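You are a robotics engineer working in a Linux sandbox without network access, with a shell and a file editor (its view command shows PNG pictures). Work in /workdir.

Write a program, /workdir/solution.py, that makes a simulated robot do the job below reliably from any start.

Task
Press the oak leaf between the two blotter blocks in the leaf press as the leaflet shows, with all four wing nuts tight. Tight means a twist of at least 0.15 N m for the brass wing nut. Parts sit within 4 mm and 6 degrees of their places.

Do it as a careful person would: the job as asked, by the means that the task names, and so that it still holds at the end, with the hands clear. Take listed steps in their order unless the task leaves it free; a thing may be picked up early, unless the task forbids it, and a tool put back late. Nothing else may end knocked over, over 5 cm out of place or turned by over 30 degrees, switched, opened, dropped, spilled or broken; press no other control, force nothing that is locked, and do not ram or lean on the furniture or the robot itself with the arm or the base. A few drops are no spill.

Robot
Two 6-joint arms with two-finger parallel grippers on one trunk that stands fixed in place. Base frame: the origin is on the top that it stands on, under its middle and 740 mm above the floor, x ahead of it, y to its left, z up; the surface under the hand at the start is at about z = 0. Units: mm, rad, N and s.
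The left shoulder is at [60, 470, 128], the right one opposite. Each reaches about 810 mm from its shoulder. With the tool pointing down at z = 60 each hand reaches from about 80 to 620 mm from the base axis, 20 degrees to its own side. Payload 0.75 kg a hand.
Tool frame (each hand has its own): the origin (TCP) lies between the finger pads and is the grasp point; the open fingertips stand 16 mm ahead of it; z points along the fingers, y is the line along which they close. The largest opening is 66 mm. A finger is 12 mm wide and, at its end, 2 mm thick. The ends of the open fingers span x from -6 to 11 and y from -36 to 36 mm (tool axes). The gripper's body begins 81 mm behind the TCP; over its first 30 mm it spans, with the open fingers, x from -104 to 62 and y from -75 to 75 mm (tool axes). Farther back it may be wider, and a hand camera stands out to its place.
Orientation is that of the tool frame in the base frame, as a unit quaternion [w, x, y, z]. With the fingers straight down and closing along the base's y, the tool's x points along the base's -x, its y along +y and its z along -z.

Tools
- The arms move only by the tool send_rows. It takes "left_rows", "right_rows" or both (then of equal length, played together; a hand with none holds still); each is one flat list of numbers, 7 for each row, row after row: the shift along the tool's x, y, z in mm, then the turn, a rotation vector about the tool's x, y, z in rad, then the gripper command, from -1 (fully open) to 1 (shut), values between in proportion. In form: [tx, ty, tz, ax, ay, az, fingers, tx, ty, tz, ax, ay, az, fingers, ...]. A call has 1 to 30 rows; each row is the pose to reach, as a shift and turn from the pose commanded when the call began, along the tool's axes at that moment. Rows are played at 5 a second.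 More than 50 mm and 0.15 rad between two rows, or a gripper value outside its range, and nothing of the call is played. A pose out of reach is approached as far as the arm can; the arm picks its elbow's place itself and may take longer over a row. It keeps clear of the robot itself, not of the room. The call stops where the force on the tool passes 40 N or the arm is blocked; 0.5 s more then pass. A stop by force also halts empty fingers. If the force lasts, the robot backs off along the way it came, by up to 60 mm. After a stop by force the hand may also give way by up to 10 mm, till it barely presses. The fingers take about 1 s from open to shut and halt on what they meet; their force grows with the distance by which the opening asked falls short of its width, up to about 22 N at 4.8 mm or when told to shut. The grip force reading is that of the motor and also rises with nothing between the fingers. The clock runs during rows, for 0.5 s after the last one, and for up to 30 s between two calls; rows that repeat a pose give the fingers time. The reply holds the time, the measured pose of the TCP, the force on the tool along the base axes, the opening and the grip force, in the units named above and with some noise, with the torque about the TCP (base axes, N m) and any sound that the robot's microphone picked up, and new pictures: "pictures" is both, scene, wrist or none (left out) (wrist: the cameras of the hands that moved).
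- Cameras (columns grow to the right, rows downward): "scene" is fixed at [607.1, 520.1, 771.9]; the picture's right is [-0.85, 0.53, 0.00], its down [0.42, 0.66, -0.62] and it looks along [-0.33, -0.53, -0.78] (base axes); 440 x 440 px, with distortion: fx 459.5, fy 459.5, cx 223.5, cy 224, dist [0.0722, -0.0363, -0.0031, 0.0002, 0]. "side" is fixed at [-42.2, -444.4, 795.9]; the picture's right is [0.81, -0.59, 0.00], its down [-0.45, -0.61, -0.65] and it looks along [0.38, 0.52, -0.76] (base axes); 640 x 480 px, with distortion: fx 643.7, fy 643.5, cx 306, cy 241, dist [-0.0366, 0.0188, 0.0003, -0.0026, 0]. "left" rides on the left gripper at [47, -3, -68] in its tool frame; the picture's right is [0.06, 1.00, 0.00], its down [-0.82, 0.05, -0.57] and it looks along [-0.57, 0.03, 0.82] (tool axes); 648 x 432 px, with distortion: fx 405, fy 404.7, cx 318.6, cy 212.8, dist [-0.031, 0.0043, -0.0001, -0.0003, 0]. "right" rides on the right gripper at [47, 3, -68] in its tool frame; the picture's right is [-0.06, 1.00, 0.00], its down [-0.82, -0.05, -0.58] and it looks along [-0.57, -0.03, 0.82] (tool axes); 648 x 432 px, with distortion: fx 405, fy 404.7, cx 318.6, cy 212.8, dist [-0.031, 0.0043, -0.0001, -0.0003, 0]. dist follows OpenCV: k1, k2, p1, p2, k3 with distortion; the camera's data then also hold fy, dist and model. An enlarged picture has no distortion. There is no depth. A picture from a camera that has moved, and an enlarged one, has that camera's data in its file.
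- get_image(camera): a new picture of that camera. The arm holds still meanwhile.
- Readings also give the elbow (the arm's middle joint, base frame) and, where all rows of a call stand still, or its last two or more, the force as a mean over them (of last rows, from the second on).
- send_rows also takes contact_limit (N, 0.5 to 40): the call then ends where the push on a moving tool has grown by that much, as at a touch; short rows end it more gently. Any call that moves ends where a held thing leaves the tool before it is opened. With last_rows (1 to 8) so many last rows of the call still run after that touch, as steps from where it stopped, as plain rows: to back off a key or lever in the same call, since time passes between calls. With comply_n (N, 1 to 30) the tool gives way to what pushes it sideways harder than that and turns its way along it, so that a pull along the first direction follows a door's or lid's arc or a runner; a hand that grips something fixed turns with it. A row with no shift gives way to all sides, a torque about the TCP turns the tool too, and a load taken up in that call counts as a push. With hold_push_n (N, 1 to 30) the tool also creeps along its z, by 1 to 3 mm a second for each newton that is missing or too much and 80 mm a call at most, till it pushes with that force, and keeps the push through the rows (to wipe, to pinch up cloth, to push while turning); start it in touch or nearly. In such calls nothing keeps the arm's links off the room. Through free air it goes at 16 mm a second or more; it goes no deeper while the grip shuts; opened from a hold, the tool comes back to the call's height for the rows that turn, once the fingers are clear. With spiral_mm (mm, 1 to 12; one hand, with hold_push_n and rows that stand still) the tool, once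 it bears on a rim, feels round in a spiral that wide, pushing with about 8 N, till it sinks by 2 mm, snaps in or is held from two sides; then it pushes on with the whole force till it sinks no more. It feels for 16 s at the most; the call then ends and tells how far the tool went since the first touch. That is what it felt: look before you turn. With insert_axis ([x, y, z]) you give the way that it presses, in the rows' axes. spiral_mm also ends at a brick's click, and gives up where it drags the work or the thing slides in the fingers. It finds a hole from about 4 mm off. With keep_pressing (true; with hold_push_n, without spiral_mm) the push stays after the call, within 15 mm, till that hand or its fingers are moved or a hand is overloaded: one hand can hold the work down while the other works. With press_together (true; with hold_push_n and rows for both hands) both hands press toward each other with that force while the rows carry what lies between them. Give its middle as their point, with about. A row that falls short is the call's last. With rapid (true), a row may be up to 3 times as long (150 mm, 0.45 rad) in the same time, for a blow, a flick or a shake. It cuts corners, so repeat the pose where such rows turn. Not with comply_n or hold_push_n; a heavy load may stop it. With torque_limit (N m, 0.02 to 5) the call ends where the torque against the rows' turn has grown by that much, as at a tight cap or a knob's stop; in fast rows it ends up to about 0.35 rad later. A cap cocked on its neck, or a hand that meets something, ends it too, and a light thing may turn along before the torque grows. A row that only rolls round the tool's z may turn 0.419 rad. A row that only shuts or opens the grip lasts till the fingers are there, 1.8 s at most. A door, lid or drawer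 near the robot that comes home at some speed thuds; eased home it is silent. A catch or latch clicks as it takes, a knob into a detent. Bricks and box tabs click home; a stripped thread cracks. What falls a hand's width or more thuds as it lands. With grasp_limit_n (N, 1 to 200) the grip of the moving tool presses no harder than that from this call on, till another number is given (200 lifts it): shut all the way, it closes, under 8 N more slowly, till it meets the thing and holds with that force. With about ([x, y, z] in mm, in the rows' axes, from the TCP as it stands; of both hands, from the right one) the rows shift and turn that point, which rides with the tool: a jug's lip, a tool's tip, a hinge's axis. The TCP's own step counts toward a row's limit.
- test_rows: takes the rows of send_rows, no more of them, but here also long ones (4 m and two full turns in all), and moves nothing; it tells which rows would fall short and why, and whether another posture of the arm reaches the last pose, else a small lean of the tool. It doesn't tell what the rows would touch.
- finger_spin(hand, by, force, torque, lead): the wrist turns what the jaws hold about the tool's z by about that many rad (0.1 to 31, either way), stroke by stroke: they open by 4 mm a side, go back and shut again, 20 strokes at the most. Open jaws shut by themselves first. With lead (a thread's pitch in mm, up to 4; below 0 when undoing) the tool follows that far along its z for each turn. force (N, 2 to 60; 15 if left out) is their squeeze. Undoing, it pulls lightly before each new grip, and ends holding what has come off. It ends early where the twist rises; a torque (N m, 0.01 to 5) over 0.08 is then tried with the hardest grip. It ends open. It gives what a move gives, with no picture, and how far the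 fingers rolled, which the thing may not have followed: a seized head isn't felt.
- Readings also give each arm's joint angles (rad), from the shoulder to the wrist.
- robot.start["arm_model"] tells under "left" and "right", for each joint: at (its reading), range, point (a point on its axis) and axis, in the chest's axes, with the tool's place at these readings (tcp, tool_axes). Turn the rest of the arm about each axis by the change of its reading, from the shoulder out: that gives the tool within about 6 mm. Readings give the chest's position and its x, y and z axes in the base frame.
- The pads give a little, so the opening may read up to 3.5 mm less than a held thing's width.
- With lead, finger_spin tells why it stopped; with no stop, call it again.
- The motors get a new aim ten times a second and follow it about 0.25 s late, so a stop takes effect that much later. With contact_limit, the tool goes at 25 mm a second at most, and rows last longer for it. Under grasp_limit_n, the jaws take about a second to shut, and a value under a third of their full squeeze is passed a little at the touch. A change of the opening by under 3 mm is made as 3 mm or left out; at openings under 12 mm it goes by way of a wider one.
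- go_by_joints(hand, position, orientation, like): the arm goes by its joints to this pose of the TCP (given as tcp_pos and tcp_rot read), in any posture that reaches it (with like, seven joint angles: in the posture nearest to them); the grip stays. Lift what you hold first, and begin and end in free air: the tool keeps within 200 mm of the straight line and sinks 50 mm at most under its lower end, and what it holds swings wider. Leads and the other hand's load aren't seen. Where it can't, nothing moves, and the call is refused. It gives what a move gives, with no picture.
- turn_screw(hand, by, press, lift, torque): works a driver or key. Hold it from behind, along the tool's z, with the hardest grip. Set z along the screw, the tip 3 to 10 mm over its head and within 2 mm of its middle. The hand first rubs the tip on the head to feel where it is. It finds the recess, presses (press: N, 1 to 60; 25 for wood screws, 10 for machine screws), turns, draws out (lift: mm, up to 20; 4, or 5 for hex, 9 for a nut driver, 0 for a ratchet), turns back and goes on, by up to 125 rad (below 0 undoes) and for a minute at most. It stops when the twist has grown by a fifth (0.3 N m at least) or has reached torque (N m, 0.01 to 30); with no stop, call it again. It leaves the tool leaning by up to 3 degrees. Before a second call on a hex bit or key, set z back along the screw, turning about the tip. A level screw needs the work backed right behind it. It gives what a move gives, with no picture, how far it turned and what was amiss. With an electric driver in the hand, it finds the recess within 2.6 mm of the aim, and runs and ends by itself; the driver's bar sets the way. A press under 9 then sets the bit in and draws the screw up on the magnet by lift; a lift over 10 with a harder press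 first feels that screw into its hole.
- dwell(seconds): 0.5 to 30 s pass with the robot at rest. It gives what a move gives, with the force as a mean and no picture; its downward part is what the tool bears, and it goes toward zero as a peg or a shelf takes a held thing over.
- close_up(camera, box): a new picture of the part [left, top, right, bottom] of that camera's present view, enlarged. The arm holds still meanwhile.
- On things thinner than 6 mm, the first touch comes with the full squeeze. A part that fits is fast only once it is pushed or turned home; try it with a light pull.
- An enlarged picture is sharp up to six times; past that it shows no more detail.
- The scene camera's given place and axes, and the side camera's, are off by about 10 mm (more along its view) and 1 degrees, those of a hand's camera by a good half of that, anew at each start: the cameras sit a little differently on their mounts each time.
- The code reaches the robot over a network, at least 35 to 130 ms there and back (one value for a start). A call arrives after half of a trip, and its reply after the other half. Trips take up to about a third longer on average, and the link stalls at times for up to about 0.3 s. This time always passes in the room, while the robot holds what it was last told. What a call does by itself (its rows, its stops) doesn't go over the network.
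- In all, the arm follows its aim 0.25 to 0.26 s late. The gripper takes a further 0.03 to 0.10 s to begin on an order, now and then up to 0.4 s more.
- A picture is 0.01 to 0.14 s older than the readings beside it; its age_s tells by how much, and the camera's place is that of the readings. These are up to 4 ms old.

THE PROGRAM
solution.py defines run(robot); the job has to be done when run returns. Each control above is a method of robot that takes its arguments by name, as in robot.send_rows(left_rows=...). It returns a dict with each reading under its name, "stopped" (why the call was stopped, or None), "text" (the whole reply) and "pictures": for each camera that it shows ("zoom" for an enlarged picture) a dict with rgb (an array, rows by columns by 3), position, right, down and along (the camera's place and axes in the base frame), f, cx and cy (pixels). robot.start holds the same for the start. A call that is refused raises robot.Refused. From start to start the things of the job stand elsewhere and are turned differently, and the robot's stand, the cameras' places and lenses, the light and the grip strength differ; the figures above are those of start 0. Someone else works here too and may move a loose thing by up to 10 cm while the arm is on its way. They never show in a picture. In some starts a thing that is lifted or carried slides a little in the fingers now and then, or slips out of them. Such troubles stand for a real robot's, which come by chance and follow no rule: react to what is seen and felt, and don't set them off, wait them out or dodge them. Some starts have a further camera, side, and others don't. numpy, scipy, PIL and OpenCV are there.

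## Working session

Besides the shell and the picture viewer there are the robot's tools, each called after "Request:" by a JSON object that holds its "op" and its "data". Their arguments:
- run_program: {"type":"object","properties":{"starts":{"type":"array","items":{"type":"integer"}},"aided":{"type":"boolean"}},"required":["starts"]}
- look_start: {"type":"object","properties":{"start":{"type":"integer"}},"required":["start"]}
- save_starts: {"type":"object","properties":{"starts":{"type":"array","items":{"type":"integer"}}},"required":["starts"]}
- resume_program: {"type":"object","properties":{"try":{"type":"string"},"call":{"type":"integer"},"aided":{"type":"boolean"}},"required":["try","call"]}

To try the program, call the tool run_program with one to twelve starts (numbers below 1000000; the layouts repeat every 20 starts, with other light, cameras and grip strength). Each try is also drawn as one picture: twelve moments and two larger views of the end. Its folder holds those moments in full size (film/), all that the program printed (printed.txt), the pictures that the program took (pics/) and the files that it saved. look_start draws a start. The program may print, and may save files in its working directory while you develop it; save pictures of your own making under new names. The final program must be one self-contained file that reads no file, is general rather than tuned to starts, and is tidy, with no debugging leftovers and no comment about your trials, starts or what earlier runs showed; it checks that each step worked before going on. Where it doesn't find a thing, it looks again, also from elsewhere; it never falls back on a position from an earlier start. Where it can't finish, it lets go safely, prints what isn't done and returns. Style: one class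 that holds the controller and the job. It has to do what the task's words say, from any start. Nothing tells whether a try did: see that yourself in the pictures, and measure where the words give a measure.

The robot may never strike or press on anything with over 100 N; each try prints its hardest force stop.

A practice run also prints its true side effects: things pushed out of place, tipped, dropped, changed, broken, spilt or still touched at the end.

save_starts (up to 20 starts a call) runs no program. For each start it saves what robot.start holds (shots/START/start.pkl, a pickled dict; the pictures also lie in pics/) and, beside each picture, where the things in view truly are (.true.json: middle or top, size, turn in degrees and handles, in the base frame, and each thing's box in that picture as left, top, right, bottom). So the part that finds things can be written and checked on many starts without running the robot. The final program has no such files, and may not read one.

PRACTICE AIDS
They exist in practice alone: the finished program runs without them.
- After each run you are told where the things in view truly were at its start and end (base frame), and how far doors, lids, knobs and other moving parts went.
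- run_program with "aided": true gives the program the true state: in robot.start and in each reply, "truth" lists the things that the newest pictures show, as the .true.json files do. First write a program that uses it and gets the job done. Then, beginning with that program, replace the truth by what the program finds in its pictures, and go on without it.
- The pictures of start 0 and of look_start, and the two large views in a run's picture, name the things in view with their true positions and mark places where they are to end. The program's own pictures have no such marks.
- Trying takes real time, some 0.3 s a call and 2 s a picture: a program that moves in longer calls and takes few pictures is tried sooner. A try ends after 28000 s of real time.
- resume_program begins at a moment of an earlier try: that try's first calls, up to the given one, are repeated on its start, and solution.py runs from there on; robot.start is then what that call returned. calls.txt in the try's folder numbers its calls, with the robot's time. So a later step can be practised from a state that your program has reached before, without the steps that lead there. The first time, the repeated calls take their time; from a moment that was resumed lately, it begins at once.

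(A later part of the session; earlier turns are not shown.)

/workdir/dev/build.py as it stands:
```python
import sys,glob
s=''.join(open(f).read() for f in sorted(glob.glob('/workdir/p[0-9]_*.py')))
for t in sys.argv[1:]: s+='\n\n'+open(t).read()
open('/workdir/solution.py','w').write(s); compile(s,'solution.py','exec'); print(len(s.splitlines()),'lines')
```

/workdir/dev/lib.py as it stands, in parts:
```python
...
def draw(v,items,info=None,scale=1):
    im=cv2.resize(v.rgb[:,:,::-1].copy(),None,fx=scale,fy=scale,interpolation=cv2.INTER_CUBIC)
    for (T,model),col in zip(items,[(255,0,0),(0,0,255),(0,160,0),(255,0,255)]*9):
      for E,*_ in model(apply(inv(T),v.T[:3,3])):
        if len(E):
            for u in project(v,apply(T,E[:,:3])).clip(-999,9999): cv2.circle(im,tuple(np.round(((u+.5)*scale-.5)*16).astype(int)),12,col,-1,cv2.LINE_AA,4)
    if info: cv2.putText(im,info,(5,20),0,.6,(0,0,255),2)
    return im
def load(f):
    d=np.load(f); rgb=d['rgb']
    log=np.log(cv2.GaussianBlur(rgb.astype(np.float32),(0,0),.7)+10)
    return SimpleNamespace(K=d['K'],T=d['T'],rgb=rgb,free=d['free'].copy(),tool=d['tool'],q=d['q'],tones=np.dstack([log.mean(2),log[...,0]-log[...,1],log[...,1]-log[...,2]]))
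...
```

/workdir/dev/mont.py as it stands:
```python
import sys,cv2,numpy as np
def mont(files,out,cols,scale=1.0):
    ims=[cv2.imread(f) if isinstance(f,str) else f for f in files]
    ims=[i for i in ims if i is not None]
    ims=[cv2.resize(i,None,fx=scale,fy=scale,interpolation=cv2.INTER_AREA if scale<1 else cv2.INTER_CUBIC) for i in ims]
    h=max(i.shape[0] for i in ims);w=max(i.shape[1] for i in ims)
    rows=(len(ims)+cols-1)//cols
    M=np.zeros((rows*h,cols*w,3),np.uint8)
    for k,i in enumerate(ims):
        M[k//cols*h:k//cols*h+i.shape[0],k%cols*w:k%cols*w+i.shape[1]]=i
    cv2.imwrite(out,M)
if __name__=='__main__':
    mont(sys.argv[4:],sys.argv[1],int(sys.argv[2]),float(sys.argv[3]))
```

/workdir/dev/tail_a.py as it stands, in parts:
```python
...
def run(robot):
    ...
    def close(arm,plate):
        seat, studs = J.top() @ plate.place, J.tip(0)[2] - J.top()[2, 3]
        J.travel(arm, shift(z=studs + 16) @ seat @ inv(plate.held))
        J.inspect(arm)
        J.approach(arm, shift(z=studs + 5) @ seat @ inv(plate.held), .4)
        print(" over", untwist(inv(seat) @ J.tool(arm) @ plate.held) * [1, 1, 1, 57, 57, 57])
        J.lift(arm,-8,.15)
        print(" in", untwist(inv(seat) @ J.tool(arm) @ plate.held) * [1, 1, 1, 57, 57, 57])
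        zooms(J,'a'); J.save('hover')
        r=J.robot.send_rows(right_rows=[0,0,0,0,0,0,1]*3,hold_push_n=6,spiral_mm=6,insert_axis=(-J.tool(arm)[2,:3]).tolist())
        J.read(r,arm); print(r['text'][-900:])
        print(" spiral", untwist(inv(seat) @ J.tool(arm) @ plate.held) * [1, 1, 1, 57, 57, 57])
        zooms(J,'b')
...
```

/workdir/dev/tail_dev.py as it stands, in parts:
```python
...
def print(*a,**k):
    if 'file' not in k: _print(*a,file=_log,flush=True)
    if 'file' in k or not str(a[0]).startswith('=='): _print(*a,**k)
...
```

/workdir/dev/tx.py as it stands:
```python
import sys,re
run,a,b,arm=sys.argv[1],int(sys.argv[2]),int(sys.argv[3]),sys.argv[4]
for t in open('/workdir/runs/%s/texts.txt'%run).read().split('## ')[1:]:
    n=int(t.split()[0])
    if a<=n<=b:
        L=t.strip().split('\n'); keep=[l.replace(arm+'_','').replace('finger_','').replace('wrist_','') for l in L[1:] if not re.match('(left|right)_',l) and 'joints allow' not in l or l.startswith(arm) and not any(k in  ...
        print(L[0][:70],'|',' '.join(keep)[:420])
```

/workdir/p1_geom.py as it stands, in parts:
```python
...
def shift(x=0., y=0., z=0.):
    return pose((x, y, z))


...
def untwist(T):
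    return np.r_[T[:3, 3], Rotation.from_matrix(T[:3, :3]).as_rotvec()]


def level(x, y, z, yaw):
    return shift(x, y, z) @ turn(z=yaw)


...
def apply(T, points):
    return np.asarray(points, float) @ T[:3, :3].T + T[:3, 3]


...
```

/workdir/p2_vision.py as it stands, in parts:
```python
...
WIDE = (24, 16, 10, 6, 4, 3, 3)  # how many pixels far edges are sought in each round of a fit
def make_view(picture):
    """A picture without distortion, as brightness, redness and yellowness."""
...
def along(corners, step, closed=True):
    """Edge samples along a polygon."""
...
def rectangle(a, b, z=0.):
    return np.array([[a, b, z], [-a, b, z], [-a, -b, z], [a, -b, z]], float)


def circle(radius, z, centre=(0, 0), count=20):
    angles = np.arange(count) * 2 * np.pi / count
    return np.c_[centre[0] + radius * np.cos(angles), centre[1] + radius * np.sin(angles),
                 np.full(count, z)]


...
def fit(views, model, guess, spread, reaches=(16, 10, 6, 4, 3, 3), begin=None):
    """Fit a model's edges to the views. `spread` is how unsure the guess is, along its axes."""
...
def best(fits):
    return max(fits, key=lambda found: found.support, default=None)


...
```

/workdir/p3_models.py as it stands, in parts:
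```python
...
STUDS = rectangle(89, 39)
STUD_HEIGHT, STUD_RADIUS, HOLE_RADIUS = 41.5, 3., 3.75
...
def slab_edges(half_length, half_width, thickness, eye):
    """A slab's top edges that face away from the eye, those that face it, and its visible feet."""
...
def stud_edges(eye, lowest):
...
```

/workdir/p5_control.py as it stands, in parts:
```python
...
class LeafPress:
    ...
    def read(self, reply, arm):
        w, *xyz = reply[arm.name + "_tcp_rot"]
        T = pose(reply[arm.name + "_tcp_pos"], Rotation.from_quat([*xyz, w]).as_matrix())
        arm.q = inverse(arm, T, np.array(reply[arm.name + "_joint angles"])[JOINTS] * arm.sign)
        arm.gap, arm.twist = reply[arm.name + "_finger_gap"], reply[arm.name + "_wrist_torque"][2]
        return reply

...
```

View /tmp/m.png

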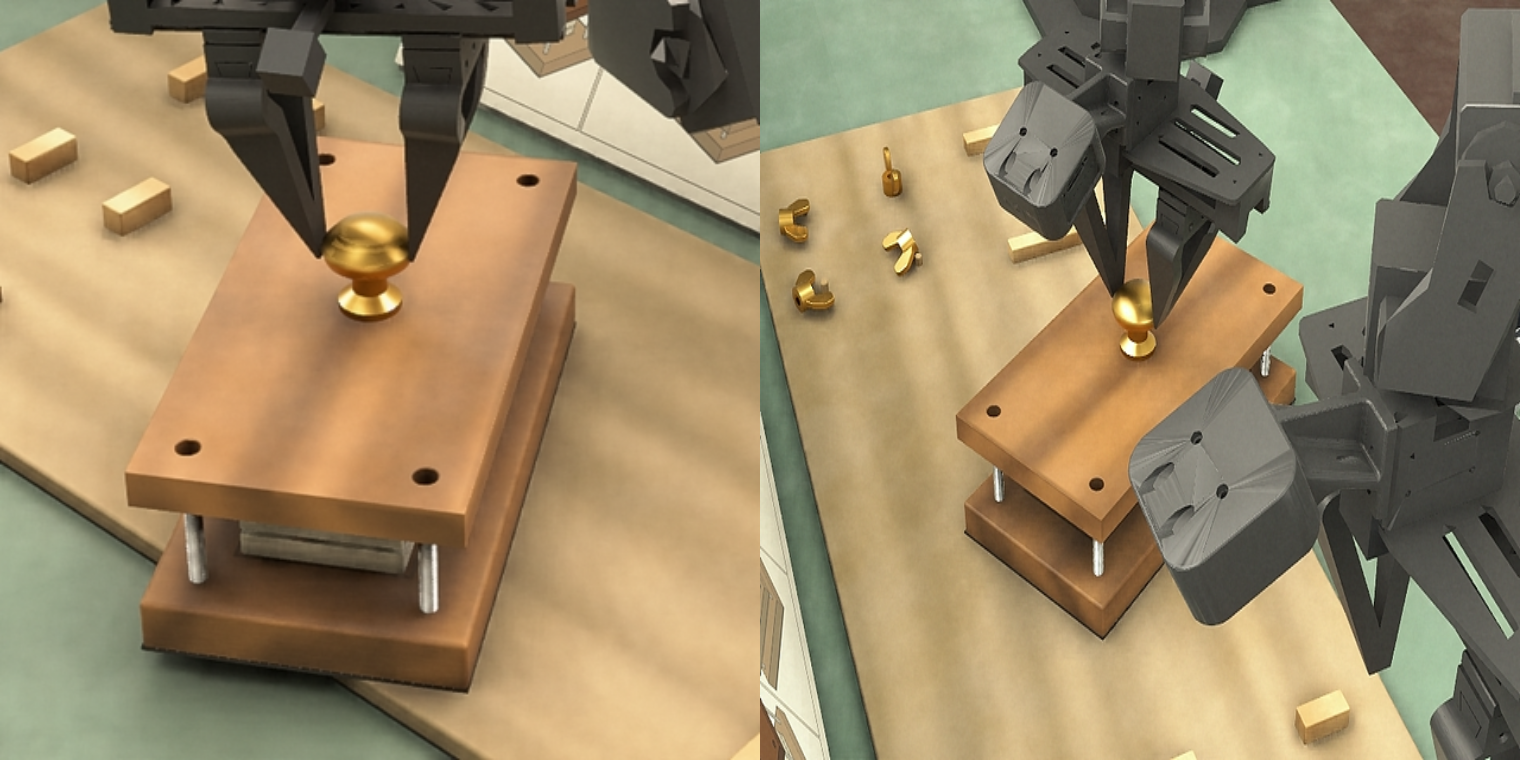

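```bash
cd /workdir && cat > /tmp/b.py <<'E'
exec(open('/workdir/dev/lib.py').read())
d=sys.argv[1]; tag=sys.argv[2]; zp=float(sys.argv[3])
vs=[make_view(pickle.load(open(f'runs/{d}/z_{tag}_{c}.pkl','rb'))) for c in ('scene','side')]
B=level(245,-1,30,np.radians(31))
def slab(th,studs):
    def m(eye):
        far,near,feet=slab_edges(105,55,th,eye)
        vert=np.vstack([along([c,c-[0,0,th]],2,False) for c in rectangle(105,55) if (c[:2]*eye[:2]).max()>0])
        if studs:
            s=stud_edges(eye,2); s=s[s[:,2]<22]
            return [(near,'any',(1,1,1),.08),(feet,'any',(1,1,1),.08),(vert,'any',(1,1,1),.08),(s,"step", (.2, -1, -1), .08)]
        holes = np.vstack([along(circle(HOLE_RADIUS, 0, stud), 1.6) for stud in STUDS])
        return [(far,'any',(1,1,1),.08),(near,'any',(1,1,1),.08),(feet,'any',(1,1,1),.08),(vert,'any',(1,1,1),.08),(holes, "step", (-1, 0, 0), .25)]
    return m
ims=[]
for v in vs:
    P=best(fit([v],slab(14,0),shift(x,y,zp)@B,[20,20,20,.03,.03,.03],(32,)+WIDE) for x in range(-24,25,8) for y in range(-24,25,8))
    Q=best(fit([v],slab(21,1),shift(x,y,-zp)@P.T,[5,5,5,.03,.03,.03],(8,6,4,3,3)) for x in (-2,0,2) for y in (-2,0,2))
    print(P.share,Q.share,untwist(inv(Q.T)@P.T)*[1,1,1,57,57,57])
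    e=apply(inv(Q.T),v.T[:3,3]); r=untwist(inv(Q.T)@P.T)[:3]; print(' along ray to z',r+e*(zp-r[2])/e[2])
    ims.append(cv2.resize(draw(v,[(P.T,slab(14,0)),(Q.T,slab(21,1))],scale=2),(760,760)))
cv2.imwrite('/tmp/m.png',np.hstack(ims))
E
python3 /tmp/b.py 047_start6 a 55.5
```

```text
0.8678748136921869 0.7730547505202566 [-1.01 -1.08 56.45  1.28 -0.18 -0.03]
 along ray to z [ 0.2  -0.75 55.5 ]
0.7411098022533156 0.6214806746024849 [ 4.47  3.01 58.27  0.19 -0.42  0.12]
 along ray to z [ 1.93  1.08 55.5 ]
```

View /tmp/m.png

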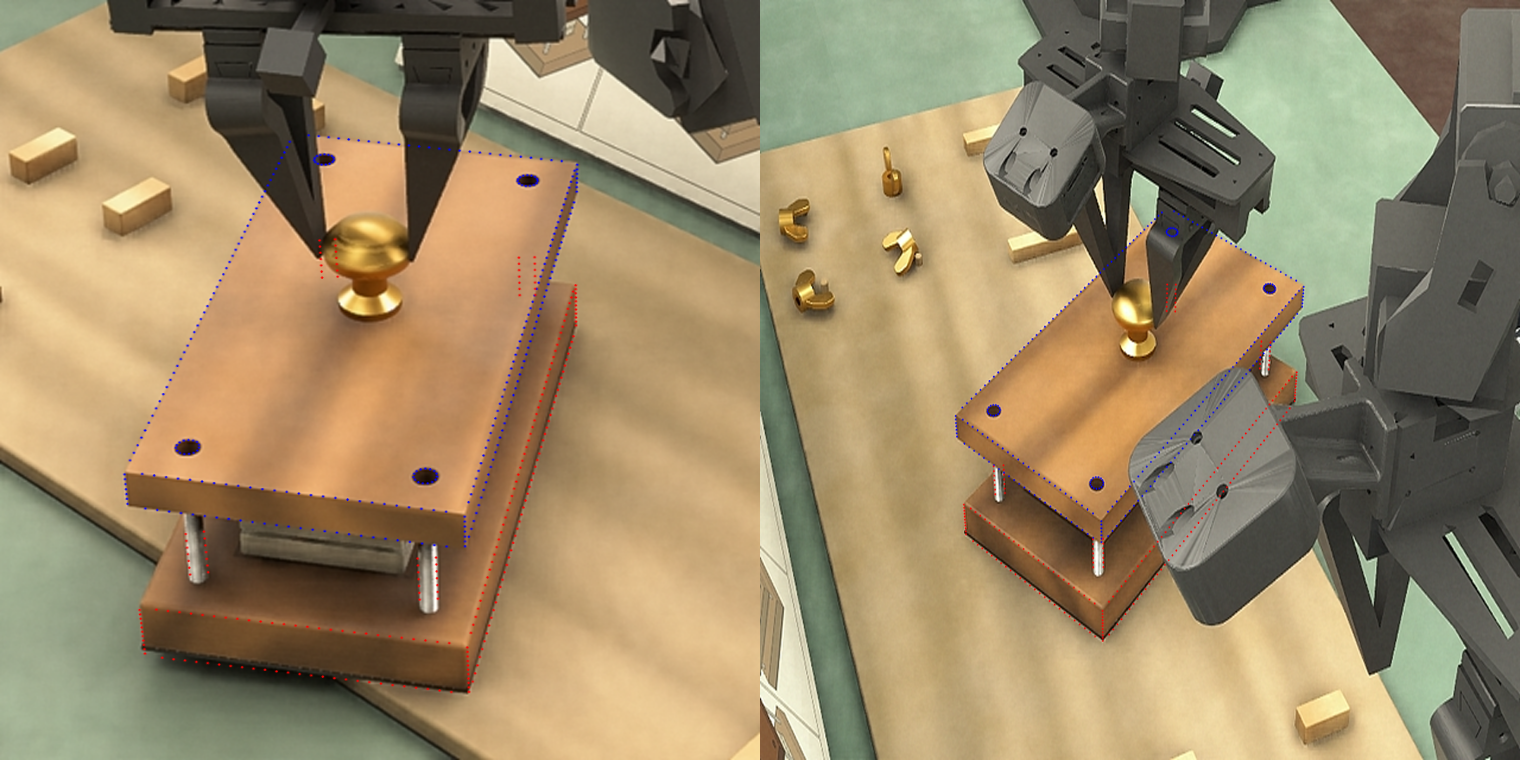

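```bash
cd /workdir && sed -i "s/zooms(J,'a'); J.save('hover')/zooms(J,'a'); del J.close; J.save('hover')/" dev/tail_a.py && python3 dev/build.py dev/tail_dev.py dev/tail_a.py
```

```text
1746 lines
```

Request:
{"op": "resume_program", "data": {"try": "046_start6", "call": 141}}

```text
start 6: the program ran to its end; ended at 294 s after 26 calls; force stops 0; side effects: press top is still touched; picture: runs/048_start6/film.png
truly, at the start (base frame, mm): leaf press base middle [245.0, -1.0, 40.0], turned 31.0 degrees; blotter block middle [210.0, 220.0, 26.0], turned -90.0 degrees; blotter block middle [390.0, 220.0, 26.0], turned -90.0 degrees; orange oak leaf middle [300.0, 225.0, 22.0], turned -90.0 degrees; press top plate middle [230.0, -255.0, 43.0], turned -90.0 degrees; brass wing nut middle [345.0, -225.0, 15.0], turned 95.0 degrees; brass wing nut middle [416.0, -207.0, 16.0], turned -70.0 degrees; brass wing nut middle [335.0, -295.0, 20.0], turned -90.0 degrees; brass wing nut middle [414.0, -280.0, 16.0], turned -104.0 degrees; press parts board middle [305.0, -15.0, 11.0], turned -90.0 degrees; leaf press leaflet middle [564.0, -5.0, 133.0], turned -91.0 degrees
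truly, at the end (base frame, mm): leaf press base middle [245.0, -1.0, 40.0], turned 31.0 degrees; blotter block middle [244.0, -1.0, 44.0], turned -149.0 degrees; blotter block middle [244.0, -1.0, 33.0], turned -149.0 degrees; press top plate middle [246.0, 0.0, 72.0], turned -149.0 degrees; brass wing nut middle [345.0, -225.0, 15.0], turned 95.0 degrees; brass wing nut middle [416.0, -207.0, 16.0], turned -70.0 degrees; brass wing nut middle [335.0, -295.0, 20.0], turned -90.0 degrees; brass wing nut middle [414.0, -280.0, 16.0], turned -104.0 degrees; press parts board middle [305.0, -15.0, 11.0], turned -90.0 degrees; striped runner middle [341.0, 479.0, 15.0], its own corners [[341.0, 455.0, 1.0], [194.0, 528.0, 25.0], [211.0, 397.0, 1.0], [498.0, 447.0, 1.0]], 25% lying open; leaf press leaflet middle [564.0, -5.0, 133.0], turned -91.0 degrees
 over [ 0.12 -0.31 28.08 -0.31 -0.1   0.06]
 in [-0.27 -0.14 20.39 -0.09 -0.16  0.02]
saved hover call 164 t 287.3
 [1.45, -0.85, 0.01]
left_wrist_torque: [0.0, -0.01, -0.06]
left_finger_gap: 65.5
left_finger_force: 0.0
left_joint angles: [0.538, -0.374, 0.0, 2.044, 0.061, 1.484, 0.559]
left_elbow: [14.1, 497.8, 429.0]
right_tcp_pos: [252.4, -9.4, 97.3]
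right_tcp_rot: [-0.036, -0.228, 0.973, -0.004]
right_force: [-1.6, -4.8, -1.0]
right_mean force: [1.26, 2.74, 6.12]
right_wrist_torque: [0.3, -0.18, -0.04]
right_finger_gap: 31.1
right_finger_force: 32.9
right_joint angles: [1.154, 0.576, 0.0, 1.164, 0.054, 1.452, 0.686]
right_elbow: [146.0, -275.0, 347.0]
right joints allow a turn about the tool's z of: [2.269, -3.665]
the right tool went since the first touch: [-0.7, -1.1, -21.9]
chest position: [0.1, 0.1, 128.1]
chest axes: [[1.0, 0.0, 0.0], [0.0, 1.0, 0.0], [0.0, 0.0, 1.0]]
stopped in row 3 (right hand): it sank and bears again, or is held from two sides; the commanded pose is now the measured one
 spiral [-1.1  -0.32 -1.83  0.24 -0.71  0.23]
```

```bash
cd /workdir && grep -E "check|find press" runs/046_start6/log.txt | tail -22; echo; cat runs/046_start11/log.txt | cut -c1-170 | grep -vE "^  (see|turn|centre)" | sed -n 5,200p
```

```text
 find press 0.97 163 [250.54   2.89  31.35  31.39   0.  ]
 find press 0.96 233 [250.41   2.68  30.58  31.36   0.  ]
 find press 0.98 159 [250.19   2.81  31.65  31.41   0.  ]
 check 1.0 [-1.9  -1.12  0.69 -0.21]
 find press 0.98 163 [250.88   3.04  31.49  31.38   0.  ]
 find press 0.97 234 [250.53   2.89  30.35  31.35   0.  ]
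 find press 0.98 160 [250.48   3.25  31.41  31.39   0.  ]
 check 0.73 [-1.68 -0.95  0.1   0.09]
 find press 0.97 159 [250.55   3.28  31.39  31.39   0.  ]
 find press 0.97 234 [250.57   3.32  30.63  31.36   0.  ]
 find press 0.97 161 [250.81   3.49  31.33  31.41   0.  ]
 check 0.62 [-2.   -0.79 -0.08 -0.08]
 find press 0.98 163 [250.44   3.66  31.77  31.37   0.  ]
 find press 0.97 235 [250.82   3.98  30.64  31.36   0.  ]
 find press 0.98 162 [250.59   3.4   31.66  31.38   0.  ]
 check 0.63 [-1.99 -0.79  0.03 -0.09]
 find press 0.98 164 [251.04   3.59  31.38  31.4    0.  ]
 find press 0.97 234 [250.85   4.02  30.64  31.38   0.  ]
 find press 0.98 164 [251.1    4.15  31.36  31.4    0.  ]
 check 0.63 [-2.08 -0.78 -0.05 -0.1 ]
 find press 0.98 164 [251.08   4.02  31.29  31.39   0.  ]
 find press 0.97 234 [250.73   4.    30.43  31.37   0.  ]

lower blotter [216.48 229.84  30.21  87.27   0.  ]
leaf [305.8  224.81  21.22 -92.94   0.  ]
upper blotter [395.33 220.31  29.87  87.01   0.  ]
== add_part ['lower blotter'] call 38 t 107 real 122 cpu 29
lower blotter [216.15 229.51  30.2   87.06   0.  ]
 refit 1.0 59 [ 0.61  0.08 -1.23  0.24  0.45 -0.06]
 at [-0.19  0.23 -1.2 ]
 gap 55.4 56
 held lower blotter 1.0 [ 0.1  -0.56  0.23  0.35  0.53  0.12] 55.4
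 aside 1.0 21 [ 1.02 -1.37 -0.2 ]
 held lower blotter 1.0 [ 0.02 -0.01  0.02 -0.01  0.    0.  ] 55.4
 press 0.91 72 [-1.17 -0.15 -1.04 -0.07]
 put [ 0.15  0.43 -0.93  0.03  0.13  0.07]
 press 0.94 117 [0.81 0.22 0.04 0.03]
 check 1.0 [0.81 0.34 0.49 0.01]
== add_part ['leaf'] call 66 t 142 real 159 cpu 32
leaf [305.91 225.14  20.49 -93.01   0.  ]
 refit 0.87 88 [-0.6   0.22  2.08 -0.26  0.28 -0.07]
 at [ 0.31 -0.24 -0.7 ]
 gap 51.4 52
 held leaf 0.72 [-0.49  0.    0.14 -1.23 -0.18 -0.23] 51.4
 aside 1.0 7 [-1.11 -0.06  0.12]
 held leaf 0.76 [ 0.06 -0.21  0.42  0.78  1.19  0.24] 51.4
 press 0.93 87 [-0.63 -0.28 -0.17  0.07]
 put [-0.3  -0.36 -0.44 -0.16  0.32  0.16]
 press 0.92 108 [ 0.6   0.21  0.19 -0.06]
 check 0.97 [-0.03 -0.46  0.05  0.07]
== add_part ['upper blotter'] call 90 t 177 real 197 cpu 34
upper blotter [396.02 220.13  29.27  86.92   0.  ]
 refit 1.0 59 [ 0.66  0.18 -0.87  0.3   0.38  0.02]
 at [0.27 0.25 0.65]
 gap 55.4 56
Trying again: the left arm was stopped: stopped in row 5 (left hand): the held thing left the tool; the commanded pose is now the measured one
 find press 0.97 210 [268.94  -6.4   29.75   0.83   0.  ]
== add_part ['upper blotter'] call 112 t 215 real 228 cpu 36
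  slanted [(np.float64(1.0), 256), (np.float64(1.0), 256), (np.float64(1.0), 256), (np.float64(1.0), 256), (np.float64(1.0), 256), (np.float64(1.0), 256), (np.float64(1.0
upper blotter [394.65 220.86  29.21  87.12   0.  ]
 find press 0.98 236 [269.2   -6.14  29.82   0.84   0.  ]
 press 0.98 237 [-0.05 -0.1  -0.01 -0.01]
 check 1.0 [ 0.25 -0.74 -3.52  0.18]
== add_part ['upper blotter'] call 122 t 239 real 254 cpu 44
upper blotter [395.04 220.65  29.3   87.18   0.  ]
 refit 1.0 59 [ 0.75 -0.07 -1.01  0.18  0.41  0.02]
 at [ 0.58 -0.39  0.01]
 gap 55.4 56
Trying again: the left arm was stopped: stopped in row 17 (left hand): the held thing left the tool; the commanded pose is now the measured one
 find press 0.97 207 [268.93  -6.62  29.92   0.8    0.  ]
== add_part ['upper blotter'] call 143 t 273 real 284 cpu 45
  slanted [(np.float64(0.89), 209), (np.float64(0.89), 209), (np.float64(0.89), 209), (np.float64(0.89), 209), (np.float64(0.89), 209), (np.float64(0.89), 209), (np.float
upper blotter [326.33 127.57  20.48 140.13   4.25]
 find press 0.97 236 [269.3   -6.47  29.73   0.83   0.  ]
 press 0.98 237 [ 0.04  0.01  0.08 -0.01]
 check 1.0 [ 0.23 -0.76 -3.47  0.17]
== add_part ['upper blotter'] call 153 t 300 real 314 cpu 56
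upper blotter [325.97 127.32  23.58 140.08   0.  ]
 refit 0.02 1 [ 0.    0.53  0.02  0.    0.01 -0.2 ]
Trying again: the upper blotter has moved
 find press 0.97 208 [268.14  -6.13  30.15   0.81   0.  ]
== add_part ['upper blotter'] call 166 t 322 real 338 cpu 58
  slanted [(np.float64(1.0), 258), (np.float64(1.0), 258), (np.float64(1.0), 258), (np.float64(1.0), 258), (np.float64(1.0), 258), (np.float64(1.0), 258), (np.float64(1.0
upper blotter [371.5  129.94  16.73 147.02   0.  ]
 find press 0.98 237 [269.27  -6.43  29.98   0.84   0.  ]
 press 0.98 237 [-0.09 -0.    0.07 -0.  ]
 check 1.0 [ 0.28 -0.77 -3.53  0.17]
== add_part ['upper blotter'] call 175 t 347 real 370 cpu 68
upper blotter [371.34 129.83  17.44 147.1    0.  ]
 refit 1.0 59 [ 0.25 -0.05 -0.72  0.39  0.06 -0.05]
 at [0.62 0.24 0.54]
 gap 55.5 56
 held upper blotter 0.96 [ 0.96 -0.85  0.54 -0.03  0.08 -0.06] 55.5
 aside 1.0 7 [-1.59 -0.   -0.39]
 held upper blotter 0.99 [-0.07 -0.01 -0.02 -0.03  0.   -0.01] 55.5
 press 0.92 71 [-1.07 -0.2  -1.79 -0.1 ]
 put [-0.31 -0.31 -1.97  0.03 -0.18  0.08]
 press 0.91 114 [0.54 0.17 0.28 0.02]
 check 1.0 [ 0.15 -0.13  0.46  0.07]
== add_part ['top plate'] call 199 t 381 real 413 cpu 70
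 find press 0.96 206 [268.81  -6.64  29.57   0.79   0.  ]
top plate [ 213.07 -246.2    33.44   87.14    0.  ]
 refit 0.77 113 [-1.61  0.12 -0.09  0.13 -0.44  0.01]
 at [0.22 0.11 0.64]
 gap 31.2 31
 held top plate 0.79 [ 0.06  0.08  0.25  0.29 -0.49 -0.17] 31.2
 over [-0.01  0.28 24.77 -0.02 -0.44 -0.07]
 in [-0.44  0.26 13.93 -0.04 -0.68 -0.11]
 seat [-2.07  0.62 -0.02  0.02  0.13  0.21]
 plate 0.72 [-0.55  0.87  0.9  -0.66 -0.3   0.2 ]
== add_nut [] call 229 t 430 real 464 cpu 74
  nut? 0.91 0.97 [ 330.35 -296.99   14.87  112.7    92.95]
  nut? 0.93 0.93 [ 319.43 -211.21   17.98   87.18    1.2 ]
  nut? 0.92 1.0 [ 385.58 -295.28   18.3    86.82    0.96]
  nut? 0.89 0.99 [ 389.75 -214.74   19.89   87.14    1.9 ]
nut [ 330.35 -296.99   14.87  112.7    92.95] []
  nut? 0.96 0.95 [ 330.33 -297.42   17.63  121.01   91.45]
 at [-0.84 -0.13  0.71]
 gap 35.2 35.8
 held wing nut 0.73 [-0.13 -0.19 -0.23 -0.64  0.44  0.25] 35.2
 stand [222.59  31.44  74.87  76.    10.  ] [216.26  32.99  89.49 -14.04 120.42] (array([ 1.59,  0.83,  1.07, -0.98,  1.62,  1.99]), np.float64(0.8805088628737656))
 held wing nut 0.88 [-0.01 -0.29 -0.09  1.16 -1.15 -3.03] 35.2
 put [-0.14 -0.07  2.91 -2.02 -0.99  0.13]
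== add_nut [] call 253 t 469 real 513 cpu 81
nut [222.59  31.44  73.57  76.     0.  ] ['left', 'right']
  nut? 0.93 0.97 [223.48  32.55  71.89  75.87   1.9 ]
 at [0.23 0.32 1.06]
 gap 35.2 35.8
 held wing nut 0.99 [ 0.08  0.36  1.05 -1.41  1.44 -0.05] 35.2
 held wing nut 0.98 [-0.02 -0.26 -0.56  0.47  0.02 -0.16] 35.2
 press 0.86 37 [-0.24 -1.04 -0.   -0.48]
 held wing nut 0.98 [ 0.01 -0.09 -0.17 -0.04  0.02 -0.04] 35.2
 press 0.69 38 [ 0.07 -0.03  0.   -0.09]
 stud 0 1.0 [ 0.67 -0.3  -0.04]
 hover [-0.73  0.14 -3.98 -0.09  0.21  0.17]
 sunk [-1.22 -0.38  1.88 -0.38 -0.29  0.11]
 held wing nut 0.97 [ 0.18  0.48  0.36 -0.09 -1.75  0.35] 35.2
 rolled [ 0.45  1.46 -2.67] 35.2 5.193127621839717
== run_down [0] call 288 t 518 real 575 cpu 84
== add_nut [] call 392 t 663 real 737 cpu 89
nut [ 385.58 -295.28   18.3    86.82    0.  ] ['right']
  nut? 0.96 0.95 [ 384.79 -294.88   18.57   87.25    1.14]
 at [0.47 0.23 0.36]
 gap 35.2 35.8
 held wing nut 0.99 [-0.43  0.49  0.93 -0.64 -0.01 -0.09] 35.2
 held wing nut 0.99 [-0.02 -0.04 -0.13 -0.27 -0.04 -0.06] 35.2
 press 0.81 49 [ 0.62 -0.62  0.    0.06]
 held wing nut 0.96 [ 0.01 -0.02 -0.01  0.04  0.12 -0.06] 35.2
 press 0.65 57 [ 0.63  0.09  0.   -0.05]
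 stud 3 0.9 [ 1.02  0.47 -0.07]
 hover [ 0.16 -0.16 -1.42 -0.48  1.11  0.05]
 sunk [-0.14 -0.53  1.09 -0.44  0.52  0.17]
 held wing nut 0.96 [-0.08  0.34  1.67  1.18  1.07  1.62] 35.2
 rolled [-1.11  1.38 -2.62] 35.2 5.198861482065642
== run_down [3] call 432 t 719 real 821 cpu 93
== add_nut [] call 516 t 843 real 974 cpu 98
nut [ 319.43 -211.21   17.98   87.18    0.  ] ['right']
  nut? 0.95 0.98 [ 318.63 -211.55   19.07   87.19    1.03]
 at [0.38 0.15 1.11]
 gap 35.2 35.8
 held wing nut 0.97 [ 1.05  0.67  0.63 -0.75 -0.35  0.28] 35.2
 held wing nut 0.98 [-0.02 -0.23 -0.43 -0.02 -0.    0.02] 35.2
 press 0.74 23 [-0.38 -0.6   0.    0.09]
 held wing nut 0.98 [ 0.01  0.05  0.07  0.   -0.1   0.09] 35.2
 press 0.53 17 [0.04 0.8  0.   0.  ]
 stud 1 0.91 [ 0.46 -0.05 -0.04]
 hover [ 0.08 -0.29 -0.56 -0.23  1.11 -0.26]
 sunk [ 0.02 -0.64  0.34 -0.23  1.11 -0.26]
 held wing nut 0.89 [-0.11 -0.03  1.54 -0.07  1.45  0.61] 35.2
 rolled [-1.33  1.24 -1.07] 35.2 5.195334131852076
== run_down [1] call 551 t 895 real 1062 cpu 101
== add_nut [] call 660 t 1044 real 1227 cpu 107
nut [ 389.75 -214.74   19.89   87.14    0.  ] ['right']
  nut? 0.95 0.94 [ 388.78 -214.66   18.81   87.13    0.93]
 at [-0.17 -0.27  0.41]
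 gap 35.2 35.8
 held wing nut 0.99 [-0.21  0.73  0.79 -0.76 -0.27  0.12] 35.2
 held wing nut 0.98 [-0.03 -0.14 -2.87 -0.1   0.3  -0.21] 35.2
 press 1.0 12 [0.86 2.85 0.   0.06]
 held wing nut 0.99 [ 0.01 -0.02 -0.03  0.08 -0.17  0.16] 35.2
 press 0.62 24 [1.07 3.   0.   0.05]
 stud 2 0.98 [ 0.93 -0.96  0.04]
 hover [ 0.7   0.39 -3.53 -0.14  1.03 -0.03]
 sunk [ 2.88 -0.3  -1.   -0.09  1.18  0.08]
 held wing nut 0.19 [ 2.43  0.22  0.17  0.38 -0.39 -0.84] 0.0
 rolled [ 0.05 -0.93 -5.51] 0.0 1.5821821411603103
 held wing nut 0.07 [ 1.46  1.95 -0.29 -0.21  0.89  0.62] 0.0
Trying again: the wing nut has slipped
 find press 0.89 156 [269.22  -3.61  29.57   0.58   0.  ]
== add_nut [] call 707 t 1121 real 1308 cpu 112
  nut? 0.93 0.77 [125.02 -37.98  13.89 -79.38  85.24]
  nut? 0.62 0.39 [270.21  -3.51  70.61 142.75  93.42]
  nut? 0.62 0.44 [270.22   2.69  71.25  82.76  88.77]
nut [125.02 -37.98  13.89 -79.38  85.24] []
  nut? 0.92 0.9 [123.64 -37.7    8.48 -67.14  88.9 ]
Trying again: a wing nut lies out of reach
 find press 0.89 156 [268.82  -3.08  29.57   0.54   0.  ]
== add_nut [] call 721 t 1148 real 1333 cpu 116
  nut? 0.6 0.5 [261.3   47.93  16.5  -79.59  90.53]
  nut? 0.6 0.36 [273.35  -3.49  73.6   71.19   3.28]
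  nut? 0.71 0.57 [379.21  45.82  19.11 155.84  12.97]
  nut? 0.69 0.63 [128.77 -36.43  15.36 -63.01  85.02]
  nut? 0.65 0.56 [380.76 -50.52  16.36  86.28 117.89]
  nut? 0.66 0.42 [ 273.43   -3.95   69.62 -109.38  112.7 ]
  nut? 0.93 0.91 [358.56  35.83  73.68 157.92   1.84]
  nut? 0.63 0.43 [ 273.43   -3.92   69.49 -107.21  112.98]
  nut? 0.73 0.91 [359.05 -42.38  73.97  88.     2.2 ]
  nut? 0.73 0.6 [156.1   40.59  18.48 108.2    5.11]
  nut? 0.76 0.62 [380.03 -54.31  18.93  82.06  10.64]
  nut? 0.79 0.73 [127.08 -36.2   12.02 -67.63  90.79]
  nut? 0.73 0.64 [380.19  41.67  19.58 155.6   16.89]
  nut? 0.88 0.91 [179.23  33.64  73.55 104.75   0.76]
  nut? 0.95 0.91 [358.84 -42.5   74.38  89.04   1.69]
  nut? 0.66 0.54 [273.77  -3.7   69.01 -77.35 112.81]
  nut? 0.67 0.45 [273.76  -3.86  68.88 -78.82 113.17]
  nut? 0.95 0.95 [358.12  35.61  74.24 158.28   1.78]
nut [127.08 -36.2   12.02 -67.63  90.79] []
Trying again: a wing nut lies out of reach
 find press 0.92 162 [269.22  -3.44  29.57   0.56   0.  ]
```

```bash
cd /workdir && python3 dev/tx.py 046_start11 672 700 right; grep -n "stopped in\|sound\|thud" runs/046_start11/texts.txt runs/046_start7/texts.txt runs/046_start18/texts.txt| cut -c1-200; ls runs/046_start11/v6[6-9]*.jpg runs/046_start11/v7*.jpg | sed 's#.*/##' | tr '\n' ' '
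```

```text
672 send_rows {} [30]  | time: 1066.4 tcp_pos: [261.2, -120.0, 102.4] force: [1.1, 1.9, -7.7] torque: [0.33, -0.12, -0.03] gap: 35.2 force: 13.4
673 send_rows {} [22]  | time: 1071.4 tcp_pos: [160.5, -56.1, 126.3] force: [-2.9, -10.1, -3.0] torque: [0.35, -0.07, -0.01] gap: 35.2 force: 12.2
674 get_image {'camera': 'right'} []  | taken
675 send_rows {} [3]  | time: 1073.3 tcp_pos: [178.7, -39.5, 125.4] force: [-2.6, -10.4, -3.2] torque: [0.3, 0.01, 0.0] gap: 35.2 force: 12.4
676 get_image {'camera': 'right'} []  | taken
677 send_rows {} [2]  | time: 1075.4 tcp_pos: [179.6, -37.0, 116.1] force: [-0.1, 0.5, 4.3] torque: [-0.36, 0.0, 0.01] gap: 35.2 force: 12.7
678 send_rows {} [3]  | time: 1076.6 tcp_pos: [181.1, -37.1, 101.7] force: [-0.8, 0.7, 4.6] torque: [-0.29, 0.07, -0.03] gap: 35.2 force: 12.4
679 send_rows {} [1]  | time: 1077.4 tcp_pos: [182.2, -37.2, 101.5] force: [1.7, 4.9, 0.4] torque: [-0.29, 0.14, -0.03] gap: 35.2 force: 13.1
680 send_rows {} [2]  | time: 1078.3 tcp_pos: [181.8, -36.9, 101.5] force: [1.4, 4.2, 0.9] torque: [-0.33, 0.08, 0.01] gap: 35.2 force: 12.7
681 send_rows {} [1]  | time: 1079.1 tcp_pos: [181.8, -36.9, 101.5] force: [1.1, 2.4, 0.0] torque: [-0.27, 0.07, 0.0] gap: 35.2 force: 12.7
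682 send_rows {} [2]  | time: 1080.1 tcp_pos: [181.7, -36.8, 101.5] force: [0.9, 2.6, 0.4] torque: [-0.27, 0.07, 0.0] gap: 35.2 force: 13.0
683 send_rows {} [1]  | time: 1080.9 tcp_pos: [181.8, -36.6, 101.6] force: [1.4, 2.3, 1.1] torque: [-0.32, 0.11, -0.02] gap: 35.2 force: 12.7
684 send_rows {} [2]  | time: 1081.9 tcp_pos: [181.8, -36.6, 101.6] force: [0.7, 3.5, 2.0] torque: [-0.33, 0.08, -0.04] gap: 35.2 force: 12.7
685 send_rows {} [1]  | time: 1082.7 tcp_pos: [181.8, -36.6, 101.6] force: [0.8, 3.3, 0.1] torque: [-0.3, 0.09, -0.01] gap: 35.2 force: 13.0
686 send_rows {} [2]  | time: 1083.7 tcp_pos: [181.8, -36.6, 101.6] force: [1.4, 3.3, 1.0] torque: [-0.29, 0.1, 0.0] gap: 35.2 force: 12.8
687 send_rows {} [1]  | time: 1084.5 tcp_pos: [182.9, -36.8, 101.6] force: [-0.5, -0.2, -0.2] torque: [-0.32, 0.16, -0.04] gap: 35.2 force: 12.7
688 send_rows {} [2]  | time: 1085.5 tcp_pos: [182.8, -36.7, 101.6] force: [-0.2, -1.3, 0.0] torque: [-0.29, 0.2, -0.04] gap: 35.2 force: 12.3
689 send_rows {} [10]  | time: 1088.1 tcp_pos: [183.9, -34.7, 99.1] force: [1.9, 1.6, 9.0] torque: [-0.33, 0.19, -0.06] gap: 35.4 force: 12.6
690 send_rows {'torque_limit': 0.2} [18]  | time: 1090.6 tcp_pos: [181.9, -35.6, 92.3] force: [-1.3, -5.0, -1.9] torque: [0.35, -0.11, 0.03] gap: 0.0 force: 0.0 stopped in row 6 (right hand): the held thing left the tool; the commanded pose is now the measured one
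691 go_by_joints {'hand': 'right', 'position': [182.67774701940067, -3 | time: 1091.3 tcp_pos: [182.0, -35.5, 92.4] force: [1.2, 4.4, 0.6] torque: [-0.21, 0.06, -0.01] gap: 0.0 force: 0.0
692 get_image {'camera': 'right'} []  | taken
693 send_rows {} [6]  | time: 1093.8 tcp_pos: [181.7, -35.2, 92.5] force: [0.6, 1.7, -1.4] torque: [0.07, -0.03, 0.04] gap: 0.0 force: 0.0
694 send_rows {} [3]  | time: 1095.0 tcp_pos: [182.0, -34.9, 117.9] force: [0.3, 3.0, -6.7] torque: [0.3, -0.19, 0.0] gap: 0.0 force: 0.1
695 send_rows {} [6]  | time: 1096.8 tcp_pos: [163.2, -52.9, 130.3] force: [3.5, 13.0, -0.6] torque: [0.27, -0.09, 0.0] gap: 0.0 force: 0.0
696 get_image {'camera': 'right'} []  | taken
697 go_by_joints {'hand': 'right', 'position': [163.70761967227875, -5 | time: 1098.3 tcp_pos: [162.3, -53.0, 130.6] force: [-0.4, 0.8, 0.8] torque: [-0.25, 0.11, -0.07] gap: 0.0 force: 0.0
698 send_rows {'grasp_limit_n': 200} [2]  | time: 1099.5 tcp_pos: [162.3, -53.0, 130.7] force: [0.7, 0.9, -0.2] torque: [-0.26, 0.08, -0.04] gap: 6.0 force: 0.2
699 send_rows {'grasp_limit_n': 200} [2]  | time: 1100.6 tcp_pos: [162.4, -52.9, 130.8] force: [-0.1, 0.9, -0.6] torque: [-0.26, 0.06, -0.02] gap: 12.0 force: 0.1
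700 send_rows {} [3]  | time: 1101.8 tcp_pos: [162.6, -52.5, 146.8] force: [-0.1, 1.8, -5.4] torque: [0.33, -0.02, -0.01] gap: 12.0 force: 0.0
runs/046_start11/texts.txt:1372:stopped in row 5 (left hand): the held thing left the tool; the commanded pose is now the measured one
runs/046_start11/texts.txt:1808:stopped in row 17 (left hand): the held thing left the tool; the commanded pose is now the measured one
runs/046_start11/texts.txt:10396:stopped in row 6 (right hand): the held thing left the tool; the commanded pose is now the measured one
runs/046_start7/texts.txt:6003:stopped in row 3 (right hand): the held thing left the tool; the commanded pose is now the measured one
runs/046_start7/texts.txt:6845:stopped in row 7 (right hand): the held thing left the tool; the commanded pose is now the measured one
runs/046_start18/texts.txt:678:stopped in row 8 (left hand): the held thing left the tool; the commanded pose is now the measured one
runs/046_start18/texts.txt:15083:stopped in row 1 (right hand): the held thing left the tool; the commanded pose is now the measured one
runs/046_start18/texts.txt:16977:stopped in row 1 (left hand): the held thing left the tool; the commanded pose is now the measured one
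runs/046_start18/texts.txt:18947:stopped in row 1 (left hand): the held thing left the tool; the commanded pose is now the measured one
runs/046_start18/texts.txt:20287:stopped in row 1 (left hand): the held thing left the tool; the commanded pose is now the measured one
v663.jpg v671.jpg v674.jpg v676.jpg v692.jpg v696.jpg v707.jpg v709.jpg v712.jpg v721.jpg v723.jpg v725.jpg v727.jpg v729.jpg v731.jpg v733.jpg v737.jpg v740.jpg v749.jpg v751.jpg v753.jpg v755.jpg v757.jpg v759.jpg v761.jpg v764.jpg v773.jpg v775.jpg v777.jpg v779.jpg v781.jpg v783.jpg v785.jpg v788.jpg v797.jpg 
```

```bash
cd /workdir && python3 dev/mont.py /tmp/m.png 2 1 runs/046_start11/v671.jpg runs/046_start11/v676.jpg runs/046_start11/v692.jpg runs/046_start11/v712.jpg runs/046_start11/v709.jpg runs/046_start7/v474.jpg; ls runs/046_start7/v4*.jpg | sed 's#.*/##' | tr '\n' ' '; sed -n 15040,15090p runs/046_start18/texts.txt | grep -vE "left_"; grep -B3 -A3 "nut that\|None\b" runs/046_start18/log.txt | grep -E "turn .* stopped" | head
```

```text
v415.jpg v417.jpg v420.jpg v428.jpg v445.jpg v447.jpg v450.jpg v458.jpg v470.jpg v472.jpg right_tcp_pos: [255.6, -53.9, 87.5]
right_tcp_rot: [-0.006, -0.517, 0.856, -0.013]
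right_force: [3.1, 4.3, 0.3]
right_wrist_torque: [-0.28, 0.16, 0.21]
right_finger_gap: 21.3
right_finger_force: 3.5
right_joint angles: [1.138, 0.426, 0.0, 1.449, -0.014, 1.292, 0.054]
right joints allow a turn about the tool's z of: [2.967, -3.142]
## 979 send_rows {} [1] 
time: 1399.1
right_tcp_pos: [255.7, -54.0, 87.5]
right_tcp_rot: [-0.005, -0.498, 0.867, -0.012]
right_force: [2.7, 3.9, 1.0]
right_wrist_torque: [-0.19, 0.12, 0.26]
right_finger_gap: 21.5
right_finger_force: 3.3
right_joint angles: [1.138, 0.426, 0.0, 1.449, -0.014, 1.292, 0.098]
right joints allow a turn about the tool's z of: [2.793, -3.142]
## 980 send_rows {} [1] 
time: 1400.5
right_tcp_pos: [255.6, -53.9, 87.6]
right_tcp_rot: [-0.007, -0.629, 0.777, -0.011]
right_force: [-0.9, 0.1, -0.7]
right_wrist_torque: [0.02, -0.05, 0.03]
right_finger_gap: 20.1
right_finger_force: 0.0
right_joint angles: [1.138, 0.426, 0.0, 1.449, -0.014, 1.292, -0.22]
right joints allow a turn about the tool's z of: [3.142, -2.793]
stopped in row 1 (right hand): the held thing left the tool; the commanded pose is now the measured one
## 981 go_by_joints {'hand': 'right', 'position': [256.87856323399853, -51.13793183952259, 98.11886196475777], 'orientation': [0.004683193495988003, -0.6291139425886464, 0.7772811896104622, -0.005259963592381217], 'like': [1.137266132559329, 0.4073001105229822, 0.0, 1.440755290847803, -0.014126926326573544, 1.2897981057315944, -0.21970729607913278]} [] 
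time: 1401.3[ WARN:0@0.035] global loadsave.cpp:275 findDecoder imread_('runs/046_start7/v474.jpg'): can't open/read file: check file path/integrity
```

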